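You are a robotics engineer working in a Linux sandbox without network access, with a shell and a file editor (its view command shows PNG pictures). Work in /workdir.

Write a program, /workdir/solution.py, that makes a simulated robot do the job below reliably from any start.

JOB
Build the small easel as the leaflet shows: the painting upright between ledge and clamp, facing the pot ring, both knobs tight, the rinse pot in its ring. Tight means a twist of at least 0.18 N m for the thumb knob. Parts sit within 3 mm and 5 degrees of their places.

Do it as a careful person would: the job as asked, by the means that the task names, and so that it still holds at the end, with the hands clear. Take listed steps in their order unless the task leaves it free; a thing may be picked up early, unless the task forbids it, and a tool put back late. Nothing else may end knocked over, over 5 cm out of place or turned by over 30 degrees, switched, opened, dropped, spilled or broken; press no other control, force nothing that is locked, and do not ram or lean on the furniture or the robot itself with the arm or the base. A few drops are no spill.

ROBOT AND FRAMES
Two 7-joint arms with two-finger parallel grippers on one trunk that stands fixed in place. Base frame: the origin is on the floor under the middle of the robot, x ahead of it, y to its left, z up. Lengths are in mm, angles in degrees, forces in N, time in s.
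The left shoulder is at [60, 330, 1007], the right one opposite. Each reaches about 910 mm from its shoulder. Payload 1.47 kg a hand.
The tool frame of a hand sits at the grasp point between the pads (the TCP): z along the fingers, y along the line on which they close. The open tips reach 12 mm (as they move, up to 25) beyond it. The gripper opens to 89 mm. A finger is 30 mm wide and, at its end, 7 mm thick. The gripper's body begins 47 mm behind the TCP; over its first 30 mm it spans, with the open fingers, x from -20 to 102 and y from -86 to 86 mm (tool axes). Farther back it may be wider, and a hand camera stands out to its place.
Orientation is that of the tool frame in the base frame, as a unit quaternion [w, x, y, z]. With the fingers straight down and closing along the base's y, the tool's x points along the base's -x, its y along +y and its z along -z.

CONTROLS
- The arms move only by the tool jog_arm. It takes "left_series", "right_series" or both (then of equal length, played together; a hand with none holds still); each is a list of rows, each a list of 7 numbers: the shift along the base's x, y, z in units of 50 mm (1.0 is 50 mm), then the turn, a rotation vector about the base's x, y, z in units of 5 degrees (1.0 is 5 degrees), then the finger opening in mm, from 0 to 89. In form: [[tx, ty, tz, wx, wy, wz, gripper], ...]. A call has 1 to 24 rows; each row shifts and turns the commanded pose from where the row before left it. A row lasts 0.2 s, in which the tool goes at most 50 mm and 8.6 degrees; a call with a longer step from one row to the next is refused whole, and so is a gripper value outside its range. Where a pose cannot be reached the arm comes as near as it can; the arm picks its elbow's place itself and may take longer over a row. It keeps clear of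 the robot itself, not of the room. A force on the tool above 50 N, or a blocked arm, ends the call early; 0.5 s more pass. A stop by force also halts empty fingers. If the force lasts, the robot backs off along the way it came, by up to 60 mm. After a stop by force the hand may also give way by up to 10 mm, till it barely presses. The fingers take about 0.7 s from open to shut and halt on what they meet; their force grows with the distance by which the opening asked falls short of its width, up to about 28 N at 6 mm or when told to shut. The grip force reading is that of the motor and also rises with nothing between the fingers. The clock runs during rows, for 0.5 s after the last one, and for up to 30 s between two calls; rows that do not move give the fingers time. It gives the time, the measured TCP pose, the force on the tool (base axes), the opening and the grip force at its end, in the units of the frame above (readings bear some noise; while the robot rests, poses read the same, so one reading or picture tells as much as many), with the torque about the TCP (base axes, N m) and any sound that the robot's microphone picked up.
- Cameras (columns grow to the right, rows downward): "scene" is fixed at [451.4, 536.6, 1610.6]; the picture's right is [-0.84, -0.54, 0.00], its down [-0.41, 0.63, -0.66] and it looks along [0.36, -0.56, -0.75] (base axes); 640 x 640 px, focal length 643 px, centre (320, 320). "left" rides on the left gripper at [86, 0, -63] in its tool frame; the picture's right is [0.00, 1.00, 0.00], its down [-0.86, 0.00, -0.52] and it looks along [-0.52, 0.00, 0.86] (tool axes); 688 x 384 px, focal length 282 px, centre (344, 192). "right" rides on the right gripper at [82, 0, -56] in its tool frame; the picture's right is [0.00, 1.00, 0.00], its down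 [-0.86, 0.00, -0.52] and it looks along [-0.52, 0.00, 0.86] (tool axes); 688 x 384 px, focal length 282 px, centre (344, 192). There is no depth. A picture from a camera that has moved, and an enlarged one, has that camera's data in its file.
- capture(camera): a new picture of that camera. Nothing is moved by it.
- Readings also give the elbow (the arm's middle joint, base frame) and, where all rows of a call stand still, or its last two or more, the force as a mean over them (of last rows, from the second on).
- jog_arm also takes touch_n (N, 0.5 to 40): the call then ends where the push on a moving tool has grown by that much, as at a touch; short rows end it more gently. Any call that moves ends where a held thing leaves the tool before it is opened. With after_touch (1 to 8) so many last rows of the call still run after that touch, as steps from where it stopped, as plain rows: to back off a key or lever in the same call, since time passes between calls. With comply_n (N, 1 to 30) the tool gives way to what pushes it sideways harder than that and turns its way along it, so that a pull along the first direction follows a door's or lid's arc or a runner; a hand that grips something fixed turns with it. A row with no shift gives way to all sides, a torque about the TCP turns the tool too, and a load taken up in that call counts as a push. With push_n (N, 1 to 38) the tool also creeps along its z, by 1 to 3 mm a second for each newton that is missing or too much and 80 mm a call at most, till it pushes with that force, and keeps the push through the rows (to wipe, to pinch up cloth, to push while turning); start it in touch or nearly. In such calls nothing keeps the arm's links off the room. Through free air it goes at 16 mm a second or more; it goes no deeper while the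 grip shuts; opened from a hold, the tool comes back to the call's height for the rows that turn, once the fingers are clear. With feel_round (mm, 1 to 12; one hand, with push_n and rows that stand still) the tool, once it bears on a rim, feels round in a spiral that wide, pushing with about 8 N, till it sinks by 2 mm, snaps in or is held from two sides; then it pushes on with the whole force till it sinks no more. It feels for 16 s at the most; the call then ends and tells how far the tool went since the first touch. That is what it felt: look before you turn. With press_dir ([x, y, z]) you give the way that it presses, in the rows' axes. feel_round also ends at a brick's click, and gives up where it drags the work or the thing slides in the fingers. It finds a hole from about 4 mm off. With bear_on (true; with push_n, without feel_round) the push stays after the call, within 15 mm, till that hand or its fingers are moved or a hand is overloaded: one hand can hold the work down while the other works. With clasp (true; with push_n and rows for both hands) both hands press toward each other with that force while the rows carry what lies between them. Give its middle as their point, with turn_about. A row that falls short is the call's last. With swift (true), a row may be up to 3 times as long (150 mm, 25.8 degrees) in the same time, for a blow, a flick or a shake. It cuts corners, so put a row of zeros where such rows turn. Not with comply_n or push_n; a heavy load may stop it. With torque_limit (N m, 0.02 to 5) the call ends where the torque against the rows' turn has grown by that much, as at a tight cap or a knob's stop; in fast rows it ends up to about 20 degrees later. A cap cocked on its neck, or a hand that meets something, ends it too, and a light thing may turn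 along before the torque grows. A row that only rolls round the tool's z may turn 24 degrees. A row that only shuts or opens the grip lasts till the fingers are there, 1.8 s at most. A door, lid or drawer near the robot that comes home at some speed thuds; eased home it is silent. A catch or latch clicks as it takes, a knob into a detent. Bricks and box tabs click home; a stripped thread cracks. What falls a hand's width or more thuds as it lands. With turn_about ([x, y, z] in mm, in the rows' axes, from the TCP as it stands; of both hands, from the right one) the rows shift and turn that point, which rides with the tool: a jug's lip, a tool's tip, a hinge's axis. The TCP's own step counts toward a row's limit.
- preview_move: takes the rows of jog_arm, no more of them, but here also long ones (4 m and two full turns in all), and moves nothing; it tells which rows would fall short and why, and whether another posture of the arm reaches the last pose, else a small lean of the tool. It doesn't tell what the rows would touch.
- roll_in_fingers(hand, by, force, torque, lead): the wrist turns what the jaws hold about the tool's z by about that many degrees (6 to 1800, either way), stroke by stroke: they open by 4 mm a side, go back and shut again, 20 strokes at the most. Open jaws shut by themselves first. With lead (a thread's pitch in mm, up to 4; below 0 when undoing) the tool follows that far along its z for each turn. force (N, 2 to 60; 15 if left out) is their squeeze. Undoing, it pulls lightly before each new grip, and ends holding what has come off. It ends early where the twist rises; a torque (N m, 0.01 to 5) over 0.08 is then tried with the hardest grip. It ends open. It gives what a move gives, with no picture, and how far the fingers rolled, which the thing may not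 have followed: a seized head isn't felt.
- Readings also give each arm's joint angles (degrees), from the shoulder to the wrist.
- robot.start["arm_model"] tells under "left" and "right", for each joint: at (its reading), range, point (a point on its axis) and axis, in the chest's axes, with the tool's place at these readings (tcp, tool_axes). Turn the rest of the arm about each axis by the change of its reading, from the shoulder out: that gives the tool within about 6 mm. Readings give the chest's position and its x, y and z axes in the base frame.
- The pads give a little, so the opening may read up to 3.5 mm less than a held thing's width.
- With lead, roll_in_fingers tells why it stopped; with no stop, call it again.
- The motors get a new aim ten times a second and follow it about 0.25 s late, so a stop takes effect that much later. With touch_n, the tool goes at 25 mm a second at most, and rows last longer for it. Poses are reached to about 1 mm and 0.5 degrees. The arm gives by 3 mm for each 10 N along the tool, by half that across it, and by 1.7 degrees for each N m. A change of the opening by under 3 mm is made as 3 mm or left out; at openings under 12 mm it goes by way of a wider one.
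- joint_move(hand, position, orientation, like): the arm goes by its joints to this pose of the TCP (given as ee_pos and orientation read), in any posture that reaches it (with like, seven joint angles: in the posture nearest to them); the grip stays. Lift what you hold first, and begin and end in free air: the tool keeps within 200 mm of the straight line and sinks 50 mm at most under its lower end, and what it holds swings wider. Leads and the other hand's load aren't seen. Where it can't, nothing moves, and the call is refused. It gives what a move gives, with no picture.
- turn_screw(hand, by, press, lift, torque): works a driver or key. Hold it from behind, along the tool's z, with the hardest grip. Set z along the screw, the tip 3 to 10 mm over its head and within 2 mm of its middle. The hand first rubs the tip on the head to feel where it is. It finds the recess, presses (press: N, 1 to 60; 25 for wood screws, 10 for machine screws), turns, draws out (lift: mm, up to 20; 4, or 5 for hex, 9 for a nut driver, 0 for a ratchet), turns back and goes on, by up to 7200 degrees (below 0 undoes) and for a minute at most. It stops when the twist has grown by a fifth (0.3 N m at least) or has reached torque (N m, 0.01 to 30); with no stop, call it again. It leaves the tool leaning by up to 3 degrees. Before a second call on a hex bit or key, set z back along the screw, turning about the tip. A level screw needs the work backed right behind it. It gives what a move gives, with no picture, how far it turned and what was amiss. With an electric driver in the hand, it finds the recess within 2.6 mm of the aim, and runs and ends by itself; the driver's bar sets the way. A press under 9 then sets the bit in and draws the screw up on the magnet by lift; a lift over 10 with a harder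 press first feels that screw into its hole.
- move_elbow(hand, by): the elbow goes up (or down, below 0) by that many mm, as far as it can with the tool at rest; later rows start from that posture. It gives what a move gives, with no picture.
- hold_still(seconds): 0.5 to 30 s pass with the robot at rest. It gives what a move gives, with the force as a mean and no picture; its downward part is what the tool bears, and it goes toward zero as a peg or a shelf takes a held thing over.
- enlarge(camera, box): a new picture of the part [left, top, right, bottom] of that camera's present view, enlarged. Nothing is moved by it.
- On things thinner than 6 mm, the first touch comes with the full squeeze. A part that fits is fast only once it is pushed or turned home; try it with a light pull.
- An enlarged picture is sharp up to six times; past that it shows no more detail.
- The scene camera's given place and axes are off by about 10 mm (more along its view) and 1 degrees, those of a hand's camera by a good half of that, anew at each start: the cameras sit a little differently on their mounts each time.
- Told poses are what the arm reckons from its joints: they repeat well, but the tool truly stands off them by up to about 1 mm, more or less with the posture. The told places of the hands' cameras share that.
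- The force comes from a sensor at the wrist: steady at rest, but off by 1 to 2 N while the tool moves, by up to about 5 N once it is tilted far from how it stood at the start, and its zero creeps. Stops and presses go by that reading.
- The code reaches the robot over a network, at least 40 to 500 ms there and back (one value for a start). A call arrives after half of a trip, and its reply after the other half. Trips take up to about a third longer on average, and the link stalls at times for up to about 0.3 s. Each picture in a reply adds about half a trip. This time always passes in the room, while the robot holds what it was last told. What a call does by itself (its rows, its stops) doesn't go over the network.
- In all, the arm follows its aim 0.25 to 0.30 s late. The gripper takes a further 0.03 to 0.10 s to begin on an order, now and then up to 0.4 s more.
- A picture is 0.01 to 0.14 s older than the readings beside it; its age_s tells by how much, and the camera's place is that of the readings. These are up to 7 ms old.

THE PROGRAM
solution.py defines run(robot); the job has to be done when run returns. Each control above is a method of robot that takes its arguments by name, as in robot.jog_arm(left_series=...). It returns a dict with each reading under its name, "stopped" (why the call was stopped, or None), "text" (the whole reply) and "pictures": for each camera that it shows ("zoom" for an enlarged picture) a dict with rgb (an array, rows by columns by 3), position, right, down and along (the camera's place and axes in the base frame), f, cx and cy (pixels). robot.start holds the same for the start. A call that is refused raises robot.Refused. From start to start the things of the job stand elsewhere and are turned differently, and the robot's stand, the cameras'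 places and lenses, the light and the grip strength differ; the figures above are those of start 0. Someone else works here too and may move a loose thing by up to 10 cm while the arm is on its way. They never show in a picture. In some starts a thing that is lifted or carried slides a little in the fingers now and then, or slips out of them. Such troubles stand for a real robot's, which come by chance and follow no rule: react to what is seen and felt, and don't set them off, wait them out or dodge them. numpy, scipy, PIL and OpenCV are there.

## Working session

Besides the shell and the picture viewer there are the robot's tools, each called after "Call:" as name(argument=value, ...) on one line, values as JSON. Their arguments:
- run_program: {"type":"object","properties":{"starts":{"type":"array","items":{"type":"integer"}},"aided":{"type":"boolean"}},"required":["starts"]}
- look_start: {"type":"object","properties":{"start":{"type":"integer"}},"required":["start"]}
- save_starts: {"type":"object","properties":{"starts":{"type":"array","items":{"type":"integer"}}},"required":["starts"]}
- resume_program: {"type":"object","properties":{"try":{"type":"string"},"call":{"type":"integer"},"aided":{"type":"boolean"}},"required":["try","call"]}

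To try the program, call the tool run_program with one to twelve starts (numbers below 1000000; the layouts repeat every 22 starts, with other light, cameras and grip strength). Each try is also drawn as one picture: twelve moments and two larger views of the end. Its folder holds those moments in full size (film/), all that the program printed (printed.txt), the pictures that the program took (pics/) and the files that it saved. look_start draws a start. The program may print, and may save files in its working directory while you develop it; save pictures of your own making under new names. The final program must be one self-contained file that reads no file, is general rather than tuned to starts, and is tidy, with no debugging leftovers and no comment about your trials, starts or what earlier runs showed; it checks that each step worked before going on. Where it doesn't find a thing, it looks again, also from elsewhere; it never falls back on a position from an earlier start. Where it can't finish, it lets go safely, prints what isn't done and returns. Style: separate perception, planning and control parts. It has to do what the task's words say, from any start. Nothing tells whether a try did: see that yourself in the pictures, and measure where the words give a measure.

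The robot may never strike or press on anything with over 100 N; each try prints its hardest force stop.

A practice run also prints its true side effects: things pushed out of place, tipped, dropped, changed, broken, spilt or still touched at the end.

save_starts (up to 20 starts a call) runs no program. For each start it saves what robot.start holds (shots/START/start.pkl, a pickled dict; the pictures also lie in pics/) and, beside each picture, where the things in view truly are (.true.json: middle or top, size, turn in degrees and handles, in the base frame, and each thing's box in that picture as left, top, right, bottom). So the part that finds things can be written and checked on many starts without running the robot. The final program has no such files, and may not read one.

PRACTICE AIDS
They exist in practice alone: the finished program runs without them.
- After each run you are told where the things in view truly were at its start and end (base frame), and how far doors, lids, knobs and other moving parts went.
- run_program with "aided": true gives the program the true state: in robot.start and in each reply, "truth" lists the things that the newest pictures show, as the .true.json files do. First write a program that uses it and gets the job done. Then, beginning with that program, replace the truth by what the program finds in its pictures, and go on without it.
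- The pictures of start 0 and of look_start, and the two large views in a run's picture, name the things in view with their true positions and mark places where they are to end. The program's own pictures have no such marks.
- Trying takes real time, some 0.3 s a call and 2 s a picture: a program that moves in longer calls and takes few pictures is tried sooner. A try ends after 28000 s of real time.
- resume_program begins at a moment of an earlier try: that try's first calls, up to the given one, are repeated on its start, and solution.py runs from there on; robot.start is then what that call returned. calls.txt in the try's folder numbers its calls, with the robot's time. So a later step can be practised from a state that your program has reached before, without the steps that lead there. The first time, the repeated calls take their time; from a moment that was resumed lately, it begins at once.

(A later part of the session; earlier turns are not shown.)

```bash
cd /workdir; for s in 46 55; do echo "=== $s"; grep -E "^(#|!!|==|END|  REF)" runs/024_start$s/log.txt | grep -v "^#    " | cut -c1-190 | grep -vE "^# (between|find_stud|lower|work_down|find_missing \[\])" | tail -75; done
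```

```text
=== 46
# before_placing painting [604.7 -98.1 936.8] | bas:0.97/135 led:1.00/194 mas:0.93/212 mas:0.98/80 spa:0.87/32 spa:0.85/32 pai:0.81/95 cpu 0.9
# after_placing True painting [593.6 -82.3 900.5] | bas:0.98/197 led:0.98/129 pai:0.95/106 mas:0.88/180 mas:0.92/90 spa:0.85/32 spa:0.84/32 | 0 pai[-1.3  0.1  0.  -1.  -0.2 -0.1] cpu 0.7
== mount clamp 0 call 192 t=376
# next_move right [ 638.1 -347.   749.7] cost 1.2 table False hook None toolz [0.0, -0.0, -1.0] -> [0.08, -0.17, -0.98] cpu 0.4
# before_pick clamp [ 638.3 -346.7  749.6] cpu 1.0
# before_placing clamp [ 577.4  -47.3 1049.6] | bas:0.90/88 led:1.00/108 pai:0.89/143 mas:0.83/194 mas:0.91/173 spa:0.74/19 spa:0.93/14 cla:0.95/312 cpu 0.8
# after_placing True clamp [584.1 -61.2 966.4] | bas:0.95/111 cla:0.96/326 led:1.00/89 pai:0.71/79 mas:0.86/243 mas:0.88/193 spa:0.83/18 spa:0.86/14 | 0 cla[ 0.  -0.1 -0.  -6.5 -0.2 -0.4] pa
# inspect [] | bas:0.93/203 cla:0.89/238 led:0.97/201 pai:0.83/107 mas:0.93/158 mas:0.88/157 spa:0.60/35 spa:0.65/48 | cla[ 0.8 -0.4  0.2 -6.2 -0.3 -0.4] pai[-1.   0.3 -0.  -0.3 -0.5  0.2]
# nudge ((0, -7, 100), array([0., 1., 0.]), (25, 40, 55), 2.5, 2.5) cpu 0.3
# nudge ((0, -31.7, 20), array([ 0.,  1., -1.]), (0,), 3, 4) cpu 0.2
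# inspect [] | bas:0.96/199 cla:0.98/264 led:0.98/193 pai:0.88/122 mas:0.89/157 mas:0.96/224 spa:0.70/33 spa:0.70/33 | cla[ 0.5  0.9  0.1 -0.2 -0.5 -0.3] pai[-0.9  0.4  0.  -0.3 -0.6  0.9]
== mount rail 0 call 239 t=456
# next_move right [ 638.  -471.3  747.2] cost 1.7 table False hook None toolz [-0.0, -0.0, -1.0] -> [0.08, -0.17, -0.98] cpu 0.4
# before_pick rail [ 638.8 -471.3  747.1] cpu 0.9
# before_placing rail [ 572.9  -43.  1045.7] | bas:0.96/100 cla:0.92/155 led:0.93/58 pai:0.99/64 mas:0.91/111 mas:0.83/104 spa:0.00/0 spa:0.89/12 rai:0.96/192 cpu 0.8
# after_placing True rail [ 576.6  -48.1 1002.2] | bas:0.96/99 cla:0.96/159 led:0.93/17 pai:0.91/46 mas:0.82/76 rai:0.95/197 mas:0.91/73 spa:0.00/0 spa:0.00/0 | 0 cla[ 0.7  0.4  0.2 -1.6 -0.
== mount knob 0 call 261 t=490
# next_move left [654.5 307.2 749. ] cost 1.7 table False hook None toolz [-0.0, -0.0, -1.0] -> [0.08, -0.17, -0.98] cpu 1.4
# before_pick knob [654.4 307.5 748.9] cpu 0.7
# before_placing knob [ 619.5  -12.2 1049. ] | bas:0.95/239 cla:0.87/177 led:0.94/163 pai:0.93/108 mas:0.84/113 rai:0.95/195 mas:0.78/37 spa:0.70/23 spa:0.79/23 kno:0.56/52 cpu 0.9
# feel_for_stud True cpu 0.0
# tighten True cpu 0.3
# after_placing True knob [ 621.   -18.  1017.9] | bas:0.91/163 cla:0.85/130 led:0.93/69 pai:0.94/42 mas:0.92/35 rai:0.95/100 mas:0.00/0 spa:0.70/23 spa:0.97/14 kno:0.76/149 | 0 cla[ 0.8  0.
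# inspect [] | bas:0.94/288 cla:0.87/233 led:0.95/239 pai:0.91/132 mas:1.00/38 rai:0.97/146 mas:0.89/64 spa:0.60/30 spa:0.61/53 kno:0.70/57 | cla[ 0.3 -0.5  0.1 -8.2 -0.3  0.1] pai[-0.5 -1. 
# nudge ((0, -7, 100), array([0., 1., 0.]), (25, 40, 55), 2.5, 2.5) cpu 0.5
# nudge ((0, -31.7, 20), array([ 0.,  1., -1.]), (0,), 3, 4) cpu 0.2
# inspect [] | bas:0.91/315 cla:0.93/308 led:0.97/304 pai:0.87/187 mas:0.93/33 rai:0.96/261 mas:0.86/117 spa:0.58/35 spa:0.49/35 kno:0.76/175 | cla[ 0.7  0.8  0.1 -0.1 -0.2 -0. ] pai[-0.4  1
== mount knob 1 call 314 t=726
# next_move left [650.7 218.  748.9] cost 1.5 table False hook None toolz [-0.0, -0.0, -1.0] -> [0.09, -0.16, -0.98] cpu 0.7
# before_pick knob [650.7 218.5 748.9] cpu 0.7
# before_placing knob [ 523.5  -67.8 1047.6] | bas:0.95/169 cla:0.92/266 led:0.95/126 pai:0.94/86 mas:0.91/33 rai:0.93/237 mas:0.76/91 spa:0.76/23 spa:0.80/23 kno:0.71/101 kno:0.62/65 cpu 0.
# feel_for_stud True cpu 0.0
# tighten True cpu 0.3
# after_placing True knob [ 524.3  -73.6 1016.7] | bas:0.90/246 cla:0.93/264 led:0.95/167 pai:0.87/104 mas:0.95/33 rai:0.92/217 mas:0.96/51 kno:0.78/124 spa:0.73/23 spa:0.71/23 kno:0.77/156 
# inspect [] | bas:0.93/237 cla:0.96/315 led:0.98/321 pai:0.90/225 mas:0.98/69 rai:0.95/242 mas:0.87/80 kno:0.75/147 spa:0.79/44 spa:0.79/23 kno:0.76/160 | cla[ 0.7 -0.5 -0.  -8.4 -0.1  0.2]
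# nudge ((0, -7, 100), array([0., 1., 0.]), (25, 40, 55), 2.5, 2.5) cpu 0.5
# nudge ((0, -31.7, 20), array([ 0.,  1., -1.]), (0,), 3, 4) cpu 0.3
# inspect [] | bas:0.93/173 cla:0.94/219 led:0.94/165 pai:0.91/96 mas:0.95/37 rai:0.88/168 mas:0.92/47 kno:0.77/94 spa:0.61/36 spa:0.57/47 kno:0.67/99 | cla[ 0.  -0.4  0.2 -2.2 -0.2  0.1] pa
== mount pot 0 call 366 t=964
# next_move left [763.1 235.8 765. ] cost 0.8 table True hook None toolz [0.38, -0.08, -0.92] -> [0.38, -0.07, -0.92] cpu 9.1
# before_pick pot [762.8 235.3 765. ] cpu 0.8
== mount pot 0 call 380 t=1000
# next_move right [552.  40. 765.] cost 1.9 table False hook None toolz [-0.05, -0.25, -0.97] -> [-0.03, 0.25, -0.97] cpu 3.4
# before_pick pot [553.9  40.2 765.1] cpu 0.9
!! Trouble: the pot slipped out of the right hand 
== recover pot 0 call 392 t=1027
# find_on_easel pot 0 None cpu 2.2
== find_missing [554.1  39.5 814.3] call 401 t=1041
== mount pot 0 call 408 t=1053
# next_move right [552.7  40.  765. ] cost 1.9 table False hook None toolz [-0.04, -0.26, -0.97] -> [-0.03, 0.25, -0.97] cpu 3.6
# before_pick pot [552.8  40.5 765.2] cpu 0.8
!! Trouble: the pot slipped out of the right hand 
== recover pot 0 call 417 t=1077
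# find_on_easel pot 0 None cpu 1.4
== find_missing [553.5  41.8 821.1] call 425 t=1088
== mount pot 0 call 430 t=1096
# next_move right [496.2  20.5 763.4] cost 3.2 table False hook None toolz [0.13, 0.01, -0.99] -> [0.26, 0.96, -0.14] cpu 0.7
# before_pick pot [494.9  19.7 763.4] cpu 0.8
# before_placing pot [ 694.8 -119.   818.3] | bas:0.74/139 cla:0.92/106 led:0.90/153 pai:0.86/101 mas:1.00/37 rai:0.90/84 mas:0.96/23 kno:0.82/39 spa:0.62/47 spa:0.01/2 kno:0.80/37 pot:0.88/
# before_placing pot [ 693.5 -117.6  821.6] | bas:0.81/135 cla:0.91/106 led:0.93/153 pai:0.85/100 mas:1.00/37 rai:0.91/84 mas:0.91/23 kno:0.84/39 spa:0.57/44 spa:0.50/2 kno:0.90/36 pot:0.89/
# after_placing True pot [ 693.  -118.1  781.7] | bas:0.92/166 cla:0.89/106 led:0.89/146 pai:0.92/80 mas:1.00/25 rai:0.91/82 mas:0.90/20 kno:0.90/36 spa:0.43/38 spa:0.44/21 kno:0.73/29 pot:0
# inspect [] | bas:0.94/244 cla:0.85/221 led:0.97/197 pai:0.91/104 mas:0.85/48 rai:0.97/131 mas:0.94/55 kno:0.78/86 spa:0.60/39 spa:0.50/40 kno:0.85/104 pot:0.97/72 | cla[ 0.1 -0.4  0.2 -1.7
== mount mast 0 call 463 t=1146
== mount mast 1 call 463 t=1146
== mount spacer 0 call 463 t=1146
== mount spacer 1 call 463 t=1146
== mount ledge 0 call 463 t=1146
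== mount painting 0 call 463 t=1146
== mount clamp 0 call 463 t=1146
== mount rail 0 call 463 t=1146
== mount knob 0 call 463 t=1146
== mount knob 1 call 463 t=1146
== mount pot 0 call 463 t=1146
!! The easel is built. 
END t=1155 cpu 137 mem 479
=== 55
== mount spacer 1 call 135 t=272
# next_move right [528.2 139.6 752.7] cost 1.8 table False hook None toolz [0.59, -0.16, -0.79] -> [0.31, -0.68, -0.66] cpu 0.4
# before_pick spacer [527.5 137.5 752.5] cpu 0.9
# before_placing spacer [ 523.6  -40.7 1051.7] | bas:0.93/34 mas:0.80/211 mas:0.76/221 spa:0.00/0 spa:0.75/47 cpu 0.7
# after_placing True spacer [543.8 -87.1 806.7] | bas:0.89/177 mas:0.93/49 mas:0.95/61 spa:0.86/148 spa:0.67/96 | 0  cpu 0.2
== mount ledge 0 call 158 t=319
# next_move left [754.8 148.7 750.8] cost 6.1 table False hook None toolz [0.38, -0.03, -0.92] -> [0.42, 0.0, -0.91] cpu 0.6
# before_pick ledge [754.6 148.7 750.7] cpu 1.2
# before_placing ledge [ 577.2  -29.3 1049.3] | bas:0.92/483 mas:0.73/229 mas:0.84/292 spa:0.91/138 spa:0.94/171 led:0.91/441 cpu 1.1
# after_placing True ledge [596.3 -65.7 831.5] | bas:0.87/357 led:0.96/356 mas:0.87/125 mas:0.38/222 spa:0.75/23 spa:0.80/38 | 0  cpu 0.2
== mount painting 0 call 182 t=367
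# next_move right [ 907.1 -339.3  813.3] cost 7.9 table False hook 44 toolz [0.6, -0.32, -0.74] -> [-0.04, -0.22, -0.97] cpu 3.0
# before_pick painting [ 906.3 -342.3  812.9] cpu 1.1
# before_placing painting [601.9 -82.4 931.2] | bas:0.97/167 led:0.93/200 mas:0.92/215 mas:0.64/102 spa:0.61/31 spa:0.78/23 pai:0.84/122 cpu 0.8
# before_placing painting [603.  -80.4 938.3] | bas:0.98/166 led:0.93/200 mas:0.91/216 mas:0.83/110 spa:0.68/31 spa:0.90/23 pai:0.87/123 cpu 0.6
# after_placing True painting [596.7 -62.4 899.9] | bas:0.97/209 led:0.92/160 pai:0.90/135 mas:0.84/186 mas:0.88/148 spa:0.54/31 spa:0.85/23 | 0 pai[ 0.1  0.3  0.  -0.9 -0.2 -0.3] cpu 0.6
== mount clamp 0 call 212 t=423
# next_move right [ 587.9 -342.3  748.9] cost 1.3 table False hook None toolz [0.0, -0.0, -1.0] -> [0.07, -0.18, -0.98] cpu 0.4
# before_pick clamp [ 587.8 -342.7  748.8] cpu 1.0
# before_placing clamp [ 582.1  -26.8 1047.7] | bas:0.71/7 led:1.00/42 pai:0.91/141 mas:0.78/196 mas:0.78/182 spa:0.71/7 spa:0.00/0 cla:0.96/340 cpu 0.9
# after_placing True clamp [587.4 -41.  965.4] | bas:0.87/85 cla:0.97/300 led:1.00/46 pai:0.83/68 mas:0.87/245 mas:0.86/185 spa:0.72/20 spa:0.00/0 | 0 cla[-0.3  0.6  0.  -0.7 -0.2 -0.5] pai[
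== mount rail 0 call 235 t=462
# next_move right [ 745.9 -476.   746.7] cost 2.0 table False hook None toolz [-0.0, -0.0, -1.0] -> [0.07, -0.17, -0.98] cpu 0.3
# before_pick rail [ 746.2 -476.4  746.5] cpu 0.8
# before_placing rail [ 578.7  -21.6 1043.7] | bas:0.86/145 cla:0.97/226 led:0.98/110 pai:0.87/65 mas:0.74/177 mas:0.77/165 spa:0.88/8 spa:0.78/18 rai:0.92/218 cpu 0.9
# after_placing True rail [ 580.9  -28.5 1001.6] | bas:0.91/112 cla:0.93/206 led:0.98/82 pai:0.70/64 mas:0.78/105 rai:0.95/283 mas:0.77/90 spa:1.00/9 spa:0.83/18 | 0 cla[ 0.2  0.8  0.  -1.7 
== mount knob 0 call 258 t=500
# next_move left [675.9 221.  749. ] cost 1.8 table False hook None toolz [-0.0, -0.0, -1.0] -> [0.07, -0.17, -0.98] cpu 1.9
# before_pick knob [675.6 221.3 749. ] cpu 0.9
# before_placing knob [ 627.7    2.2 1045.7] | bas:0.94/229 cla:0.93/179 led:0.95/172 pai:0.91/114 mas:0.74/111 rai:0.92/198 mas:0.70/38 spa:0.73/23 spa:0.78/29 kno:0.63/64 cpu 1.2
# feel_for_stud True cpu 0.1
# tighten True cpu 0.3
# after_placing True knob [ 629.8   -0.6 1017.6] | bas:0.95/217 cla:0.93/172 led:0.97/132 pai:0.67/100 mas:0.95/44 rai:0.93/159 mas:0.78/18 spa:0.81/15 spa:0.77/29 kno:0.68/157 | 0 cla[-0.3 
# inspect [] | bas:0.96/198 cla:0.95/225 led:0.92/196 pai:0.87/108 mas:0.78/35 rai:0.92/184 mas:0.83/83 spa:0.37/39 spa:0.56/40 kno:0.76/115 | cla[-0.1 -0.4  0.1 -9.1 -0.3  0.1] pai[ 0.7  0.
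# nudge ((0, -7, 100), array([0., 1., 0.]), (25, 40, 55), 2.5, 2.5) cpu 0.3
# nudge ((0, -31.7, 20), array([ 0.,  1., -1.]), (0,), 3, 4) cpu 0.2
# inspect [] | bas:0.98/83 cla:0.89/298 led:0.96/185 pai:0.91/114 mas:0.92/37 rai:0.92/275 mas:0.83/102 spa:0.68/25 spa:0.59/28 kno:0.67/158 | cla[ 0.2 -0.1  0.1 -2.4 -0.3 -0.2] pai[ 1.   1.
== mount knob 1 call 311 t=748
# next_move left [647.8 305.1 749. ] cost 1.5 table False hook None toolz [-0.0, -0.0, -1.0] -> [0.08, -0.17, -0.98] cpu 0.6
# before_pick knob [647.5 305.4 749. ] cpu 0.6
# before_placing knob [ 526.2  -43.4 1047.2] | bas:0.97/157 cla:0.87/272 led:0.97/121 pai:0.90/86 mas:0.91/46 rai:0.90/238 mas:0.70/91 spa:0.77/23 spa:0.65/29 kno:0.70/116 kno:0.58/61 cpu 0.
# feel_for_stud True cpu 0.0
# tighten True cpu 0.3
# after_placing True knob [ 527.9  -48.6 1016.8] | bas:0.86/255 cla:0.84/243 led:0.98/154 pai:0.86/101 mas:0.91/44 rai:0.91/211 mas:0.91/45 spa:0.73/23 kno:0.71/142 spa:0.75/29 kno:0.66/152 
  REFUSED joint_move [ 68.7  25.7  10.6  94.  -74.8  90.9  80. ] [ 407.  -150.4 1037.8] it found no way there; nothing moved
  REFUSED joint_move [ 68.7  25.7  10.6  94.  -74.8  90.9  80. ] [ 407.  -150.4 1037.8] it found no way there; nothing moved
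  REFUSED joint_move [ 68.7  25.7  10.6  94.  -74.8  90.9  80. ] [ 407.  -150.4 1037.8] it found no way there; nothing moved
  REFUSED joint_move [ 68.7  25.7  10.6  94.  -74.8  90.9  80. ] [ 407.  -150.4 1037.8] it found no way there; nothing moved
# inspect [] | bas:0.94/166 cla:0.85/233 led:0.93/208 pai:0.89/136 mas:0.94/47 rai:0.92/165 mas:0.88/37 spa:0.46/38 kno:0.75/105 spa:0.60/42 kno:0.67/117 | cla[ 0.3 -0.3 -0.1 -8.8 -0.1  0.1]
# nudge ((0, -7, 100), array([0., 1., 0.]), (25, 40, 55), 2.5, 2.5) cpu 0.6
# nudge ((0, -31.7, 20), array([ 0.,  1., -1.]), (0,), 3, 4) cpu 0.3
# inspect [] | bas:0.93/354 cla:0.86/284 led:0.94/323 pai:0.89/196 mas:0.96/44 rai:0.93/200 mas:0.94/46 spa:0.74/23 kno:0.68/160 spa:0.76/29 kno:0.67/109 | cla[ 0.4  0.6 -0.   0.1 -0.1  0.1]
== mount pot 0 call 370 t=1001
# next_move left [734.2 287.3 765.4] cost 0.9 table True hook None toolz [0.13, 0.0, -0.99] -> [0.13, 0.0, -0.99] cpu 10.0
# before_pick pot [734.1 287.6 765.4] cpu 0.9
== mount pot 0 call 384 t=1041
# next_move right [552.  60. 765.] cost 2.2 table False hook None toolz [0.01, -0.26, -0.97] -> [-0.01, 0.25, -0.97] cpu 3.8
# before_pick pot [551.5  59.7 765. ] cpu 0.8
  REFUSED joint_move [ 21.8  30.  -10.2  64.5  25.1  60.   90. ] [ 738.2  -87.6 1109. ] it found no way there; nothing moved
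# before_placing pot [ 693.7 -108.1  822.4] | bas:0.74/223 cla:0.97/105 led:0.92/174 pai:0.87/108 mas:0.96/59 rai:0.92/81 mas:0.88/32 spa:0.41/34 kno:0.65/48 spa:0.69/32 kno:0.65/41 pot:0.66
# after_placing True pot [ 692.  -108.4  780.4] | bas:0.83/235 cla:0.95/104 led:0.91/178 pai:0.83/89 mas:0.94/47 pot:0.84/143 rai:0.91/81 mas:0.93/29 spa:0.55/38 kno:0.63/48 spa:0.51/27 kno:
# inspect [] | bas:0.84/187 cla:0.93/206 led:0.94/227 pai:0.75/126 mas:0.91/73 pot:0.68/31 rai:0.91/118 mas:0.83/77 spa:0.90/40 kno:0.67/59 spa:0.84/44 kno:0.52/57 | cla[ 0.1 -0.1  0.1 -3.  
== mount mast 0 call 418 t=1105
== mount mast 1 call 418 t=1105
== mount spacer 0 call 418 t=1105
== mount spacer 1 call 418 t=1105
== mount ledge 0 call 418 t=1105
== mount painting 0 call 418 t=1105
== mount clamp 0 call 418 t=1105
== mount rail 0 call 418 t=1105
== mount knob 0 call 418 t=1105
== mount knob 1 call 418 t=1105
== mount pot 0 call 418 t=1105
!! The easel is built. 
END t=1116 cpu 123 mem 533
```

View /workdir/runs/024_start55/film.png

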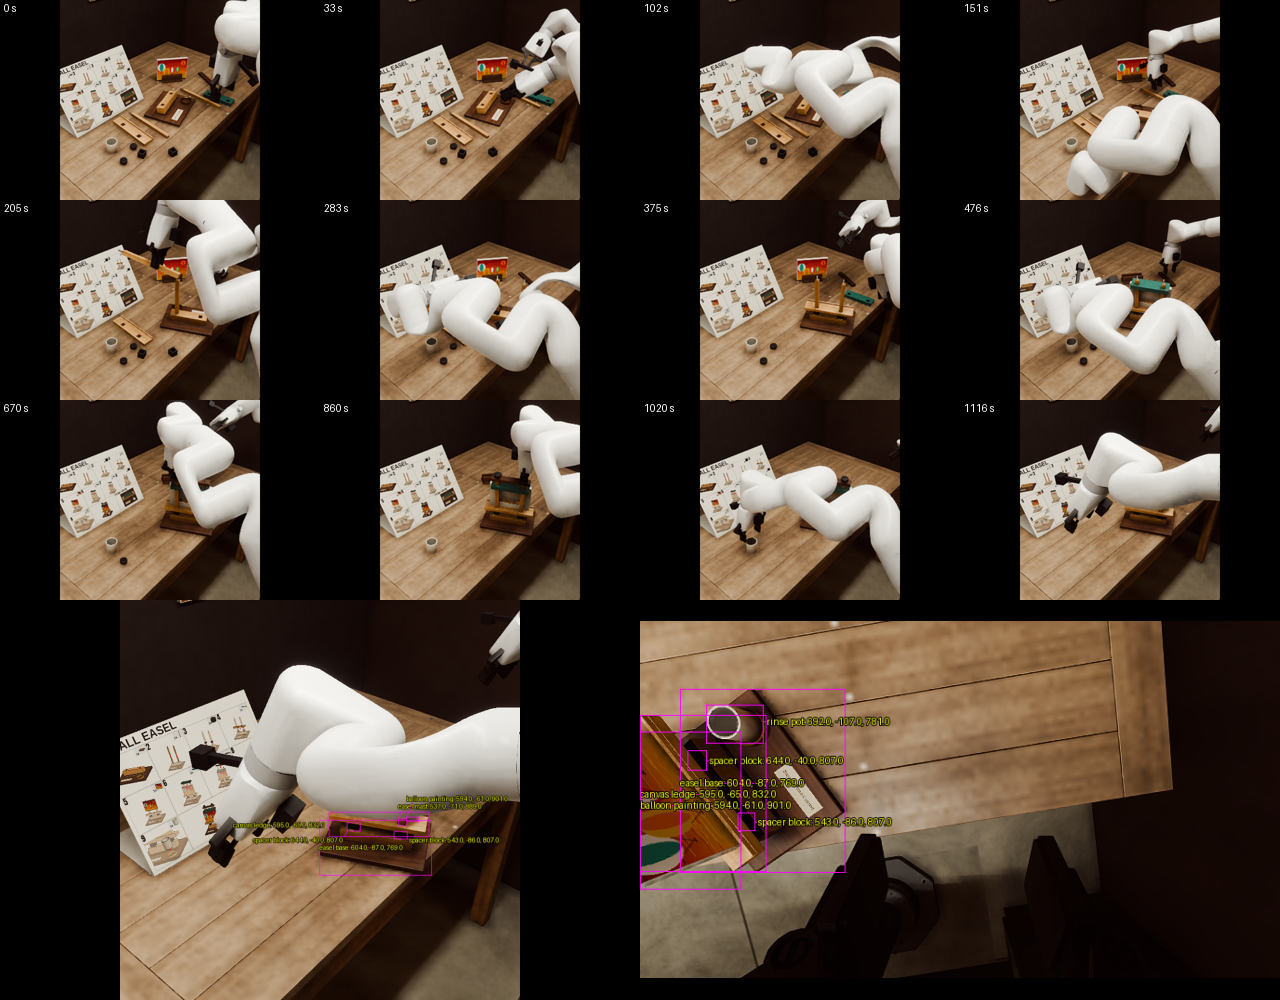

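```bash
cd /workdir; awk '/^== mount pot 0 call 380/,/^== mount mast 0 call 463/' runs/024_start46/log.txt | cut -c1-210 | grep -vE "capture|enlarge" | head -70; echo; awk '/^== place_base/,/^== mount mast 0/' runs/024_start55/log.txt | cut -c1-210 | grep -vE "capture|enlarge" | head -60
```

```text
== mount pot 0 call 380 t=1000
# next_move right [552.  40. 765.] cost 1.9 table False hook None toolz [-0.05, -0.25, -0.97] -> [-0.03, 0.25, -0.97] cpu 3.4
  381 joint l [ 26.   7.   1. 124.  21.  20.  -5.] dq2 t=1006 p [578.9, 58.8, 950.5] F [0.0, 0.2, 0.2] g 69.1  
  382 joint l [-16.  59.  18.  82.  80.  74. -92.] dq1 t=1009 p [704.5, 129.2, 840.1] F [1.5, 0.3, -1.2] g 69.1  
  383 joint r [ 20.  32.  -3.  53.  19. 100. -53.] dq1 t=1011 p [590.9, -68.5, 1100.7] F [0.2, 0.2, -0.2] g 0.0  
  384 joint r [ 52.  33. -18.  59.   4.  76. -43.] dq2 t=1014 p [584.4, 90.1, 1080.9] F [0.2, -0.2, -0.3] g 0.0  
  385 joint r [ 52.  48. -18.  69.   4.  76. -43.] dq0 t=1015 p [553.2, 41.3, 841.8] F [0.2, -0.4, 0.1] g 0.0  
  386 jog_a r (1, [0.0, 0.0, 0.0, 0.0, 0.0, 0.0, 69.0])   t=1018 p [552.2, 42.4, 840.5] F [0.2, -0.3, -0.1] g 69.1  
# before_pick pot [553.9  40.2 765.1] cpu 0.9
  389 jog_a r (4, [2.2, 0.3, -54.7, -0.1, -0.0, 0.1, 69.0]) touch_n=8   t=1023 p [554.4, 43.0, 785.7] F [-0.1, -0.2, 0.1] g 69.1  
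# between_fingers True pot:0.67/86 cpu 0.0
  391 jog_a r (1, [0.0, 0.0, 0.0, 0.0, 0.0, 0.0, 0.0])   t=1025 p [554.5, 43.1, 786.4] F [0.0, -0.6, 0.0] g 46.8  
  392 jog_a r (6, [-0.1, -0.4, 54.4, -0.1, 0.1, 0.1, 0.0])   t=1027 p [554.5, 42.4, 834.9] F [0.0, -0.8, 0.1] g 0.0 STOP stopped in row 6 (right hand): the held thing left the tool; the commanded pose is now th
!! Trouble: the pot slipped out of the right hand 
== recover pot 0 call 392 t=1027
  393 jog_a r (1, [0.0, 0.0, 0.0, 0.0, 0.0, 0.0, 60.8])   t=1029 p [554.3, 42.5, 834.6] F [-0.1, -0.5, 0.1] g 61.2  
  394 joint l [-18.  59.  17.  80.  77.  77. -90.] dq1 t=1031 p [710.5, 166.3, 852.8] F [1.9, 0.3, -0.7] g 69.1  
  396 joint r [ 50.  35. -12.  72.  15.  69. -30.] dq0 t=1034 p [528.3, 129.2, 959.4] F [-0.1, 0.2, 0.0] g 61.2  
  397 joint r [ 37.  24. -13.  66.  24.  49. -60.] dq4 t=1036 p [685.3, 50.2, 1211.7] F [0.7, 0.8, -0.7] g 61.2  
  398 joint r [  4.  27. -11.  97.  38.  61. -80.] dq1 t=1038 p [648.5, -290.2, 891.9] F [0.1, 0.3, 0.0] g 61.2  
  399 joint r [ -28.   26.    8.  118.   84.   68. -100.] dq1 t=1041 p [620.9, -320.1, 891.3] F [1.0, 1.1, -0.3] g 61.2  
# find_on_easel pot 0 None cpu 2.2
== find_missing [554.1  39.5 814.3] call 401 t=1041
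  402 joint l [ -21.   25.   22.  101.   40.   75. -153.] dq1 t=1045 p [568.4, 182.0, 934.3] F [0.8, 0.2, -0.4] g 69.1  
  404 joint r [-28.   6.   8. 114.  78.  74. -76.] dq0 t=1048 p [620.7, -319.0, 1081.8] F [0.5, 1.2, -0.8] g 61.2  
  405 joint r [ 43. -30.  11. 117. -26.  53.  30.] dq1 t=1051 p [373.4, 3.6, 1257.7] F [0.6, 0.5, -0.4] g 61.2  
  406 joint r [ 60. -15.  15. 122. -49.  62.  60.] dq2 t=1053 p [311.5, 84.6, 1110.6] F [0.5, 0.6, -0.8] g 61.2  
# find_missing [] cpu 3.3
== mount pot 0 call 408 t=1053
# next_move right [552.7  40.  765. ] cost 1.9 table False hook None toolz [-0.04, -0.26, -0.97] -> [-0.03, 0.25, -0.97] cpu 3.6
  409 joint l [-16.  59.  18.  82.  80.  74. -92.] dq1 t=1062 p [703.8, 128.7, 839.3] F [1.8, 0.3, -1.2] g 69.1  
  410 joint r [ 54.  48. -21.  69.   5.  76. -45.] dq2 t=1066 p [553.5, 43.0, 840.4] F [-0.1, -0.3, -0.2] g 61.2  
  411 jog_a r (1, [0.0, 0.0, 0.0, 0.0, 0.0, 0.0, 69.0])   t=1067 p [553.4, 43.1, 840.6] F [-0.1, -0.5, -0.1] g 69.1  
# before_pick pot [552.8  40.5 765.2] cpu 0.8
  414 jog_a r (4, [-0.1, -0.1, -54.7, -0.1, 0.1, 0.2, 69.0]) touch_n=8   t=1072 p [552.6, 42.5, 786.4] F [-0.4, -0.4, 0.2] g 69.1  
# between_fingers True pot:0.76/86 cpu 0.0
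  416 jog_a r (1, [0.0, 0.0, 0.0, 0.0, 0.0, 0.0, 0.0])   t=1074 p [552.5, 42.7, 785.9] F [-0.3, -0.5, 0.1] g 46.8  
  417 jog_a r (6, [0.8, 0.3, 55.0, 0.2, -0.3, -0.0, 0.0])   t=1077 p [553.8, 43.7, 842.3] F [-0.1, -0.1, 0.0] g 13.7 STOP stopped in row 6 (right hand): the held thing left the tool; the commanded pose is now t
!! Trouble: the pot slipped out of the right hand 
== recover pot 0 call 417 t=1077
  418 jog_a r (1, [0.0, 0.0, 0.0, 0.0, 0.0, 0.0, 60.8])   t=1079 p [553.8, 43.6, 842.2] F [0.1, -0.1, 0.1] g 61.2  
  419 joint l [-18.  59.  17.  80.  77.  77. -90.] dq1 t=1081 p [710.3, 164.7, 852.2] F [2.0, 0.0, -1.2] g 69.1  
  421 joint r [ 51.  33. -17.  59.   3.  76. -44.] dq2 t=1083 p [585.9, 90.3, 1083.6] F [0.0, 0.3, -0.2] g 61.2  
  422 joint r [   6.   15.  -15.   78.   63.   68. -103.] dq3 t=1085 p [708.6, -225.0, 1232.4] F [0.5, 1.1, -1.0] g 61.2  
  423 joint r [ -34.   13.    4.  127.   73.   71. -138.] dq0 t=1088 p [545.1, -381.7, 911.0] F [0.9, 1.2, -0.6] g 61.2  
# find_on_easel pot 0 None cpu 1.4
== find_missing [553.5  41.8 821.1] call 425 t=1088
  426 joint l [  0.  45.  -1.  67.  44.  94. -92.] dq1 t=1092 p [641.9, 159.6, 931.0] F [0.7, -0.4, -1.3] g 69.1  
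  428 joint r [ 19. -26.  10. 124.  24.  50. -52.] dq1 t=1096 p [434.8, -44.2, 1162.3] F [0.2, 0.5, -0.7] g 61.2  
# find_missing [] cpu 2.2
== mount pot 0 call 430 t=1096
# next_move right [496.2  20.5 763.4] cost 3.2 table False hook None toolz [0.13, 0.01, -0.99] -> [0.26, 0.96, -0.14] cpu 0.7
  431 joint l [-16.  59.  18.  82.  80.  74. -92.] dq1 t=1101 p [704.0, 129.3, 839.8] F [1.9, 0.4, -0.7] g 69.1  
  432 joint r [  37.    7.    1.  114.    4.   51. -128.] dq1 t=1104 p [473.5, 6.4, 952.4] F [-0.5, 0.1, -0.1] g 61.2  
  433 joint r [  43.   20.   -2.  115.   -6.   39. -140.] dq2 t=1106 p [482.4, 18.7, 837.3] F [-0.2, 0.3, -0.3] g 61.2  
  434 jog_a r (1, [0.0, 0.0, 0.0, 0.0, 0.0, 0.0, 69.0])   t=1107 p [483.3, 19.4, 837.5] F [-0.1, 0.1, -0.2] g 69.1  
# before_pick pot [494.9  19.7 763.4] cpu 0.8
  437 jog_a r (4, [-1.9, -0.3, -55.2, -0.0, 0.2, -2.3, 69.0]) touch_n=8   t=1112 p [480.6, 19.1, 782.2] F [-0.1, 0.1, -0.2] g 69.1  
# between_fingers True pot:0.78/83 cpu 0.0
  439 jog_a r (1, [0.0, 0.0, 0.0, 0.0, 0.0, 0.0, 0.0])   t=1114 p [480.5, 19.0, 782.4] F [0.0, 0.0, -0.2] g 47.2  
  440 jog_a r (6, [0.8, 0.1, 54.9, -0.0, -0.2, -0.1, 0.0])   t=1116 p [481.6, 18.6, 836.4] F [-0.3, 0.3, -0.8] g 47.2  
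  441 joint r [  16.   30.   19.   67.   27.   85. -156.] dq3 t=1119 p [519.8, 79.2, 1076.7] F [-0.5, 0.4, -0.4] g 46.8  
  442 joint r [ -26.   25.   32.   84.   77.   58. -142.] dq1 t=1121 p [736.6, -164.6, 1185.4] F [0.6, 1.7, -1.6] g 46.8  
  443 joint r [ -26.   55.   32.   94.   77.   58. -142.] dq0 t=1124 p [689.2, -136.8, 835.6] F [0.3, 1.0, -1.3] g 46.8  
# before_placing pot [ 694.8 -119.   818.3] | bas:0.74/139 cla:0.92/106 led:0.90/153 pai:0.86/101 mas:1.00/37 rai:0.90/84 mas:0.96/23 kno:0.82/39 spa:0.62/47 spa:0.01/2 kno:0.80/37 pot:0.88/138 cpu 0.8
  447 jog_a r (1, [-1.2, 1.0, 3.6, -0.2, 0.1, 0.9, 0.0])   t=1127 p [688.1, -135.7, 838.8] F [0.2, 1.3, -1.2] g 46.8  
# before_placing pot [ 693.5 -117.6  821.6] | bas:0.81/135 cla:0.91/106 led:0.93/153 pai:0.85/100 mas:1.00/37 rai:0.91/84 mas:0.91/23 kno:0.84/39 spa:0.57/44 spa:0.50/2 kno:0.90/36 pot:0.89/137 cpu 0.8
  451 jog_a r (1, [-0.4, -0.2, 0.2, 0.2, 0.3, -0.3, 0.0])   t=1131 p [687.2, -135.8, 838.8] F [0.1, 1.1, -1.1] g 46.8  
  452 jog_a r (4, [0.5, -0.1, -19.8, -0.2, -0.0, -0.2, 0.0])   t=1133 p [687.4, -135.1, 819.1] F [0.5, 1.1, -1.1] g 46.8  
  453 jog_a r (2, [0.3, -0.8, -28.1, 0.1, -0.4, 0.2, 0.0]) touch_n=6.0   t=1135 p [688.1, -135.2, 798.9] F [-0.1, 0.9, 0.5] g 46.8 STOP stopped in row 2 (right hand): the force on the tool changed by as much as

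== place_base call 25 t=42
  26 joint l [ 16.  70.  19.  33.  20.  63. -57.] dq4 t=78 p [742.5, -66.6, 889.8] F [0.2, 0.1, 0.3] g 15.4  
  27 joint l [ 15.  71.  19.  37.  20.  59. -60.] dq5 t=80 p [742.4, -67.1, 849.8] F [0.0, 0.0, 0.2] g 15.4  
  28 jog_a l (1, [0.0, 0.0, 0.0, 0.0, 0.0, 0.0, 62.0])   t=82 p [742.9, -66.5, 849.5] F [0.1, -0.2, 0.4] g 62.1  
# before_pick base [ 729.7 -105.5  768.6] cpu 0.9
  31 jog_a l (4, [-0.3, 0.6, -55.0, -0.1, -0.2, 0.0, 62.0]) touch_n=8   t=88 p [742.6, -65.7, 794.6] F [0.3, -0.6, 0.7] g 62.1  
# between_fingers True bas:0.98/173 cpu 0.0
  33 jog_a l (1, [0.0, 0.0, 0.0, 0.0, 0.0, 0.0, 0.0])   t=91 p [742.3, -65.7, 795.0] F [0.3, -2.1, 0.4] g 40.0  
  34 jog_a l (7, [0.2, -0.2, 54.5, 0.3, 0.1, 0.1, 0.0])   t=93 p [742.9, -65.0, 850.3] F [0.2, 0.0, 0.5] g 0.0 STOP stopped in row 7 (left hand): the held thing left the tool; the commanded pose is now the meas
!! Trouble: the base slipped out of the left hand 
== recover call 34 t=93
  35 jog_a l (1, [0.0, 0.0, 0.0, 0.0, 0.0, 0.0, 54.0])   t=94 p [742.9, -65.2, 850.4] F [0.0, -0.1, 0.6] g 54.1  
  36 joint l [  2.  33.   9.  79.  50.  57. -60.] dq2 t=97 p [726.0, 94.9, 1015.7] F [-0.1, -0.2, 0.8] g 54.1  
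  38 joint r [ 50.  30.  -6.  89. -42.  65. 105.] dq1 t=101 p [585.4, 15.5, 936.4] F [0.2, -0.4, 0.3] g 14.7  
== find_missing None call 40 t=101
# find_missing [] cpu 0.0
== place_base call 40 t=101
  41 joint r [-10. -20.   0. 125.   0.  50.   0.] dq0 t=108 p [525.5, -412.3, 1094.6] F [0.2, -0.1, 0.4] g 14.7  
  42 joint l [ 20.  65.   5.  46.  37.  56. -65.] dq2 t=109 p [738.6, -61.6, 848.7] F [-0.1, -0.9, 0.5] g 54.1  
  43 jog_a l (1, [0.0, 0.0, 0.0, 0.0, 0.0, 0.0, 62.0])   t=111 p [738.8, -62.2, 850.0] F [0.3, -0.3, 0.5] g 62.1  
# before_pick base [ 726.6 -101.   768.7] cpu 0.9
  46 jog_a l (4, [-0.6, 1.3, -55.5, 0.0, -0.2, -0.1, 62.0]) touch_n=8   t=116 p [738.2, -60.8, 794.2] F [-0.2, -0.7, 0.5] g 62.1  
# between_fingers True bas:0.97/173 cpu 0.0
  48 jog_a l (1, [0.0, 0.0, 0.0, 0.0, 0.0, 0.0, 0.0])   t=119 p [737.9, -60.9, 794.7] F [-0.5, -2.7, 0.4] g 40.0  
  49 jog_a l (7, [0.3, -0.1, 54.8, 0.0, -0.1, 0.1, 0.0])   t=121 p [738.0, -60.1, 848.0] F [0.0, -1.0, -6.0] g 40.0  
  50 joint l [46. 49.  1. 46. -9. 47. 30.] dq1 t=126 p [631.0, -250.8, 1063.2] F [-0.5, -0.6, -5.5] g 40.0  
  51 joint l [ 53.  33.  -8. 101. -52.  37. 115.] dq1 t=128 p [564.1, -79.1, 850.0] F [-0.5, -0.5, -6.1] g 40.0  
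  52 jog_a l (3, [-0.4, -0.7, -25.7, 0.4, -0.3, -0.0, 0.0])   t=130 p [563.8, -80.7, 824.2] F [-0.3, -0.4, -5.1] g 40.0  
  53 jog_a l (2, [-0.1, 0.9, -37.9, -0.7, 0.4, 0.1, 0.0]) touch_n=6.0   t=133 p [562.6, -80.1, 795.7] F [0.5, -1.7, -3.9] g 40.0 STOP stopped in row 2 (left hand): the force on the tool changed by as much as wa
# lower height 2.0 lateral [-0.4 -0.2] cpu 0.0
  54 jog_a l (1, [0.0, 0.0, 0.0, 0.0, 0.0, 0.0, 62.0])   t=135 p [563.6, -78.9, 794.6] F [-0.6, -0.4, 0.5] g 61.4  
  55 jog_a l (5, [0.0, 0.0, 55.0, 0.0, 0.0, 0.0, 62.0])   t=137 p [563.4, -79.1, 849.9] F [-0.1, -0.7, 0.1] g 61.4  
# place_base True base [605.4 -85.5 768.9] cpu 2.8
== mount mast 0 call 57 t=137
```

```bash
cd /workdir; for s in 46 52 55 58; do echo "== $s"; grep -E "^(# lower|== mount|# work_down)" runs/024_start$s/log.txt | awk '/^== mount/{printf "\n%s%s:", $3,$4} /^# lower/{printf " %s", $4}' | head -14 | tr '\n' ' '; echo; grep -E "^# (inspect|after_placing)" runs/024_start$s/log.txt | tail -1 | sed 's/.*| //' ; done; grep -E "^# after_placing" runs/024_start52/log.txt | cut -c1-60;  awk '/^== mount mast 1/,/^== mount spacer 0/' runs/024_start52/log.txt | cut -c1-180 | grep -vE "capture|enlarge" | head -30
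```

```text
== 46
 1.0 mast0: 0.1 mast1: 1.5 spacer0: 1.5 spacer1: 1.6 ledge0: 0.9 painting0: 1.3 clamp0: -4.5 rail0: 0.4 knob0: 9.5 6.4 knob1: 9.9 7.0 pot0: 0.3 pot0: pot0: 
cla[ 0.1 -0.4  0.2 -1.7 -0.3  0.1] pai[-0.6  0.4  0.1 -0.2 -0.5  0.7]
== 52
 0.9 mast0: 1.4 mast1: 0.3 spacer0: 0.5 spacer1: 1.8 ledge0: ledge0: ledge0: 0.7 painting0: 1.1 clamp0: -4.5 rail0: 0.7 knob0: 8.9 9.1 9.1 9.0 9.1 6.4 knob1: 9.4 6.7 pot0: 0.5 
cla[ 0.6  0.4 -0.2 -2.  -0.4 -0.2] pai[ 0.   1.   0.1 -0.3 -0.6 -0.1]
== 55
 2.0 mast0: 0.7 mast1: 0.1 spacer0: -0.3 spacer1: 0.8 ledge0: 1.5 painting0: 0.9 clamp0: -3.1 rail0: -0.5 knob0: 7.3 7.3 4.3 knob1: 9.3 9.2 9.5 6.4 pot0: 0.2 pot0: 1.1 mast0: 
cla[ 0.1 -0.1  0.1 -3.  -0.2  0.2] pai[ 1.2  0.8  0.2  0.1 -0.4 -0.3]
== 58
 1.2 mast0: 0.9 mast1: 0.4 spacer0: 1.0 spacer1: 1.4 ledge0: 1.0 painting0: 0.7 clamp0: 0.3 rail0: -0.0 knob0: 9.3 6.2 knob1: 7.8 4.5 pot0: pot0: 0.7 pot0: -0.5 
cla[ 0.5  0.5  0.  -1.4 -0.  -0.1] pai[ 0.   1.6  0.2 -0.6  0.1 -0.3]
# after_placing True mast [638.3 -30.3 889.7] | bas:0.98/425
# after_placing True mast [539.9 -75.7 889.4] | bas:0.97/414
# after_placing True spacer [645.8 -44.8 807.2] | bas:0.95/2
# after_placing True spacer [546.1 -90.5 806.9] | bas:0.92/4
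# after_placing True ledge [597.6 -70.4 831.5] | bas:0.92/37
# after_placing True painting [599.  -65.  901.5] | bas:0.95
# after_placing True clamp [588.6 -45.4 966.9] | bas:0.98/15
# after_placing True rail [ 583.3  -31.9 1002.7] | bas:0.93/
# after_placing True knob [ 631.9   -5.7 1018.2] | bas:0.99/
# after_placing True knob [ 531.5  -52.4 1018. ] | bas:0.91/
# after_placing True pot [ 694.5 -111.5  781.9] | bas:0.88/2
== mount mast 1 call 68 t=130
# next_move right [ 709.6 -277.1  748.1] cost 2.1 table False hook None toolz [-0.0, -0.0, -1.0] -> [-0.42, 0.89, -0.19] cpu 0.2
  69 joint l [  45.   26.   20.   97. -104.   97.  132.] dq1 t=133 p [561.9, -58.1, 1125.5] F [0.1, -0.9, -0.3] g 30.0  
  70 joint l [  1.  29.  39.  90.   8.  77. 163.] dq4 t=136 p [465.5, -31.9, 948.0] F [0.5, 0.9, -0.1] g 30.0  
  71 joint l [-45.  29.  37. 141.  85.  71. 150.] dq1 t=138 p [455.1, 141.2, 860.3] F [0.0, -0.3, -0.6] g 30.0  
  72 joint r [ -9.  41.   2.  79.  34.  57. -35.] dq0 t=141 p [737.3, -324.4, 877.2] F [0.6, 1.0, 0.0] g 15.1  
  73 joint r [ 7. 44. -3. 77.  2. 59.  5.] dq0 t=142 p [709.6, -277.3, 824.2] F [-0.2, -0.4, -0.1] g 15.1  
  74 jog_a r (1, [0.0, 0.0, 0.0, 0.0, 0.0, 0.0, 38.0])   t=144 p [709.5, -276.9, 824.2] F [0.1, -0.1, 0.0] g 38.4  
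# find_stud mast [ 708.8 -277.   748.4] cpu 0.0
# before_pick mast [ 708.8 -277.   748.4] cpu 0.7
  79 jog_a r (4, [-1.1, -0.0, -54.9, -0.1, 0.0, 0.2, 38.0]) touch_n=8   t=149 p [708.0, -277.0, 769.5] F [0.3, -0.4, 0.1] g 38.4  
# between_fingers True mas:0.95/38 cpu 0.0
  81 jog_a r (1, [0.0, 0.0, 0.0, 0.0, 0.0, 0.0, 0.0])   t=151 p [707.9, -277.1, 769.5] F [0.3, -0.3, 0.2] g 16.0  
  82 jog_a r (6, [0.5, 0.2, 54.8, -0.1, -0.1, -0.2, 0.0])   t=153 p [708.3, -277.6, 823.2] F [0.1, -0.1, -0.9] g 16.0  
  83 joint r [ -13.   32.    8.   88.   60.   97. -115.] dq0 t=157 p [590.7, -163.8, 1012.2] F [-0.1, 2.0, 1.2] g 16.0  
  84 joint r [  -6.   37.   10.   93.   62.   97. -132.] dq0 t=158 p [542.5, -84.9, 953.4] F [-0.2, 2.4, 0.9] g 16.0  
# find_stud mast [534.2 -66.7 951.3] cpu 0.1
# before_placing mast [534.2 -66.7 951.3] | mas:0.16/50 cpu 0.7
  90 jog_a r (1, [0.6, 0.9, -1.1, -0.4, -0.0, 0.2, 0.0])   t=162 p [543.6, -84.4, 953.3] F [-0.4, 1.6, 0.9] g 16.0  
  91 jog_a r (4, [1.2, -3.2, -21.6, 0.1, 0.2, -0.3, 0.0])   t=163 p [544.7, -87.5, 931.3] F [-0.7, 2.1, 1.4] g 16.0  
  92 jog_a r (3, [3.9, -8.5, -47.7, -0.0, -0.5, 0.1, 0.0]) touch_n=6.0   t=166 p [548.5, -94.0, 891.6] F [-0.7, 2.7, 1.7] g 16.0 STOP stopped in row 3 (right hand): the force on th
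# lower height 0.3 lateral [ 0.7 -0.2] cpu 0.0
# work_down 0.30161217897217707 cpu 0.0
  93 jog_a r (1, [0.0, 0.0, 0.0, 0.0, 0.0, 0.0, 30.0])   t=167 p [548.4, -94.0, 891.7] F [-0.2, 1.9, 1.4] g 30.0  
  94 jog_a r (5, [25.0, -53.4, 11.3, 0.0, 0.0, 0.0, 30.0])   t=169 p [572.7, -148.6, 903.7] F [-0.5, 1.9, 1.3] g 30.0  
# after_placing True mast [539.9 -75.7 889.4] | bas:0.97/414 mas:0.84/246 mas:0.88/279 | 0  cpu 0.2
== mount spacer 0 call 97 t=169
== mount mast 1 call 410 t=985
== mount spacer 0 call 410 t=985
```

View /workdir/runs/024_start52/film.png

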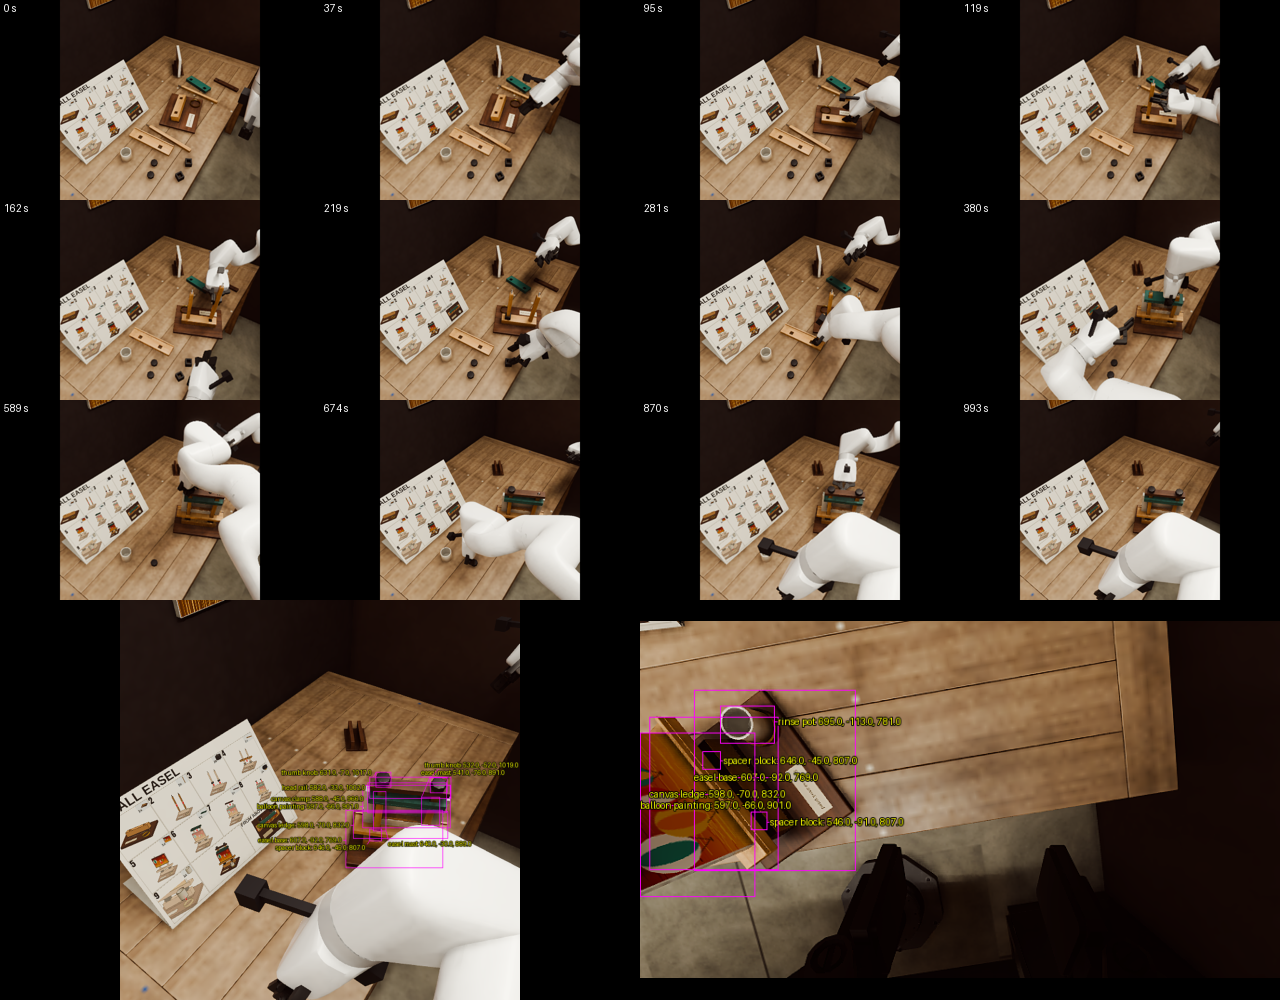

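```bash
cd /workdir; for s in 46 52 55 58; do echo "== $s"; grep -B2 -A2 -E "roll_" runs/024_start$s/log.txt | grep -vE "^#|^--" | sed -E 's/by=1080 lead=1 torque=0.27//; s/\[.*fingers rolled/ fingers rolled/' | cut -c1-170; done | head -90
```

```text
== 46
  283 roll_ l    t=594 p  fingers rolled: 1080.0', 'strokes: 7']
  284 roll_ l    t=654 p  fingers rolled: 950.0', 'strokes: 6']
  285 roll_ l    t=679 p  fingers rolled: 147.0', 'strokes: 3']
  286 jog_a l (1, [0.0, 0.0, 0.0, 0.0, 0.0, 0.0, 43.0])   t=680 p [621.6, -15.1, 1037.3] F [0.3, 0.0, 0.3] g 44.9  
  336 roll_ l    t=826 p  fingers rolled: 1080.0', 'strokes: 7']
  337 roll_ l    t=888 p  fingers rolled: 970.0', 'strokes: 6']
  338 roll_ l    t=912 p  fingers rolled: 147.0', 'strokes: 3']
  339 jog_a l (1, [0.0, 0.0, 0.0, 0.0, 0.0, 0.0, 43.0])   t=914 p [523.8, -69.1, 1036.6] F [-0.3, 0.2, 0.5] g 41.5  
== 52
  281 roll_ l    t=528 p  fingers rolled: 1080.0', 'strokes: 7']
  282 roll_ l    t=589 p  fingers rolled: 940.0', 'strokes: 6']
  283 roll_ l    t=622 p  fingers rolled: 182.0', 'strokes: 4']
  284 jog_a l (1, [0.0, 0.0, 0.0, 0.0, 0.0, 0.0, 43.0])   t=623 p [631.2, 0.8, 1037.3] F [0.6, 0.3, 0.6] g 44.7  
  332 roll_ l    t=762 p  fingers rolled: 1080.0', 'strokes: 7']
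  333 roll_ l    t=826 p  fingers rolled: 960.0', 'strokes: 6']
  334 roll_ l    t=850 p  fingers rolled: 144.0', 'strokes: 3']
  335 jog_a l (1, [0.0, 0.0, 0.0, 0.0, 0.0, 0.0, 43.0])   t=851 p [532.7, -47.9, 1038.6] F [0.3, 0.6, 0.7] g 41.6  
== 55
  281 roll_ l    t=608 p  fingers rolled: 1080.0', 'strokes: 7']
  282 roll_ l    t=670 p  fingers rolled: 940.0', 'strokes: 6']
  283 roll_ l    t=703 p  fingers rolled: 183.0', 'strokes: 4']
  284 jog_a l (1, [0.0, 0.0, 0.0, 0.0, 0.0, 0.0, 43.0])   t=704 p [626.2, 3.1, 1040.0] F [-0.8, -0.8, -0.1] g 44.8  
  336 roll_ l    t=860 p  fingers rolled: 1080.0', 'strokes: 7']
  337 roll_ l    t=920 p  fingers rolled: 940.0', 'strokes: 6']
  338 roll_ l    t=945 p  fingers rolled: 147.0', 'strokes: 3']
  339 jog_a l (1, [0.0, 0.0, 0.0, 0.0, 0.0, 0.0, 43.0])   t=946 p [525.4, -44.6, 1039.3] F [-1.3, -0.7, -0.1] g 41.6  
== 58
  303 roll_ l    t=514 p  fingers rolled: 1080.0', 'strokes: 7']
  304 roll_ l    t=577 p  fingers rolled: 940.0', 'strokes: 6']
  305 roll_ l    t=602 p  fingers rolled: 150.0', 'strokes: 3']
  306 jog_a l (1, [0.0, 0.0, 0.0, 0.0, 0.0, 0.0, 43.0])   t=603 p [630.4, -11.5, 1039.5] F [-0.4, 0.4, 0.3] g 41.6  
  386 roll_ l    t=785 p  fingers rolled: 1080.0', 'strokes: 7']
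  387 roll_ l    t=847 p  fingers rolled: 960.0', 'strokes: 6']
  388 roll_ l    t=872 p  fingers rolled: 151.0', 'strokes: 3']
  389 jog_a l (1, [0.0, 0.0, 0.0, 0.0, 0.0, 0.0, 43.0])   t=872 p [528.4, -54.8, 1037.7] F [-0.1, 0.0, 0.1] g 41.6  
```

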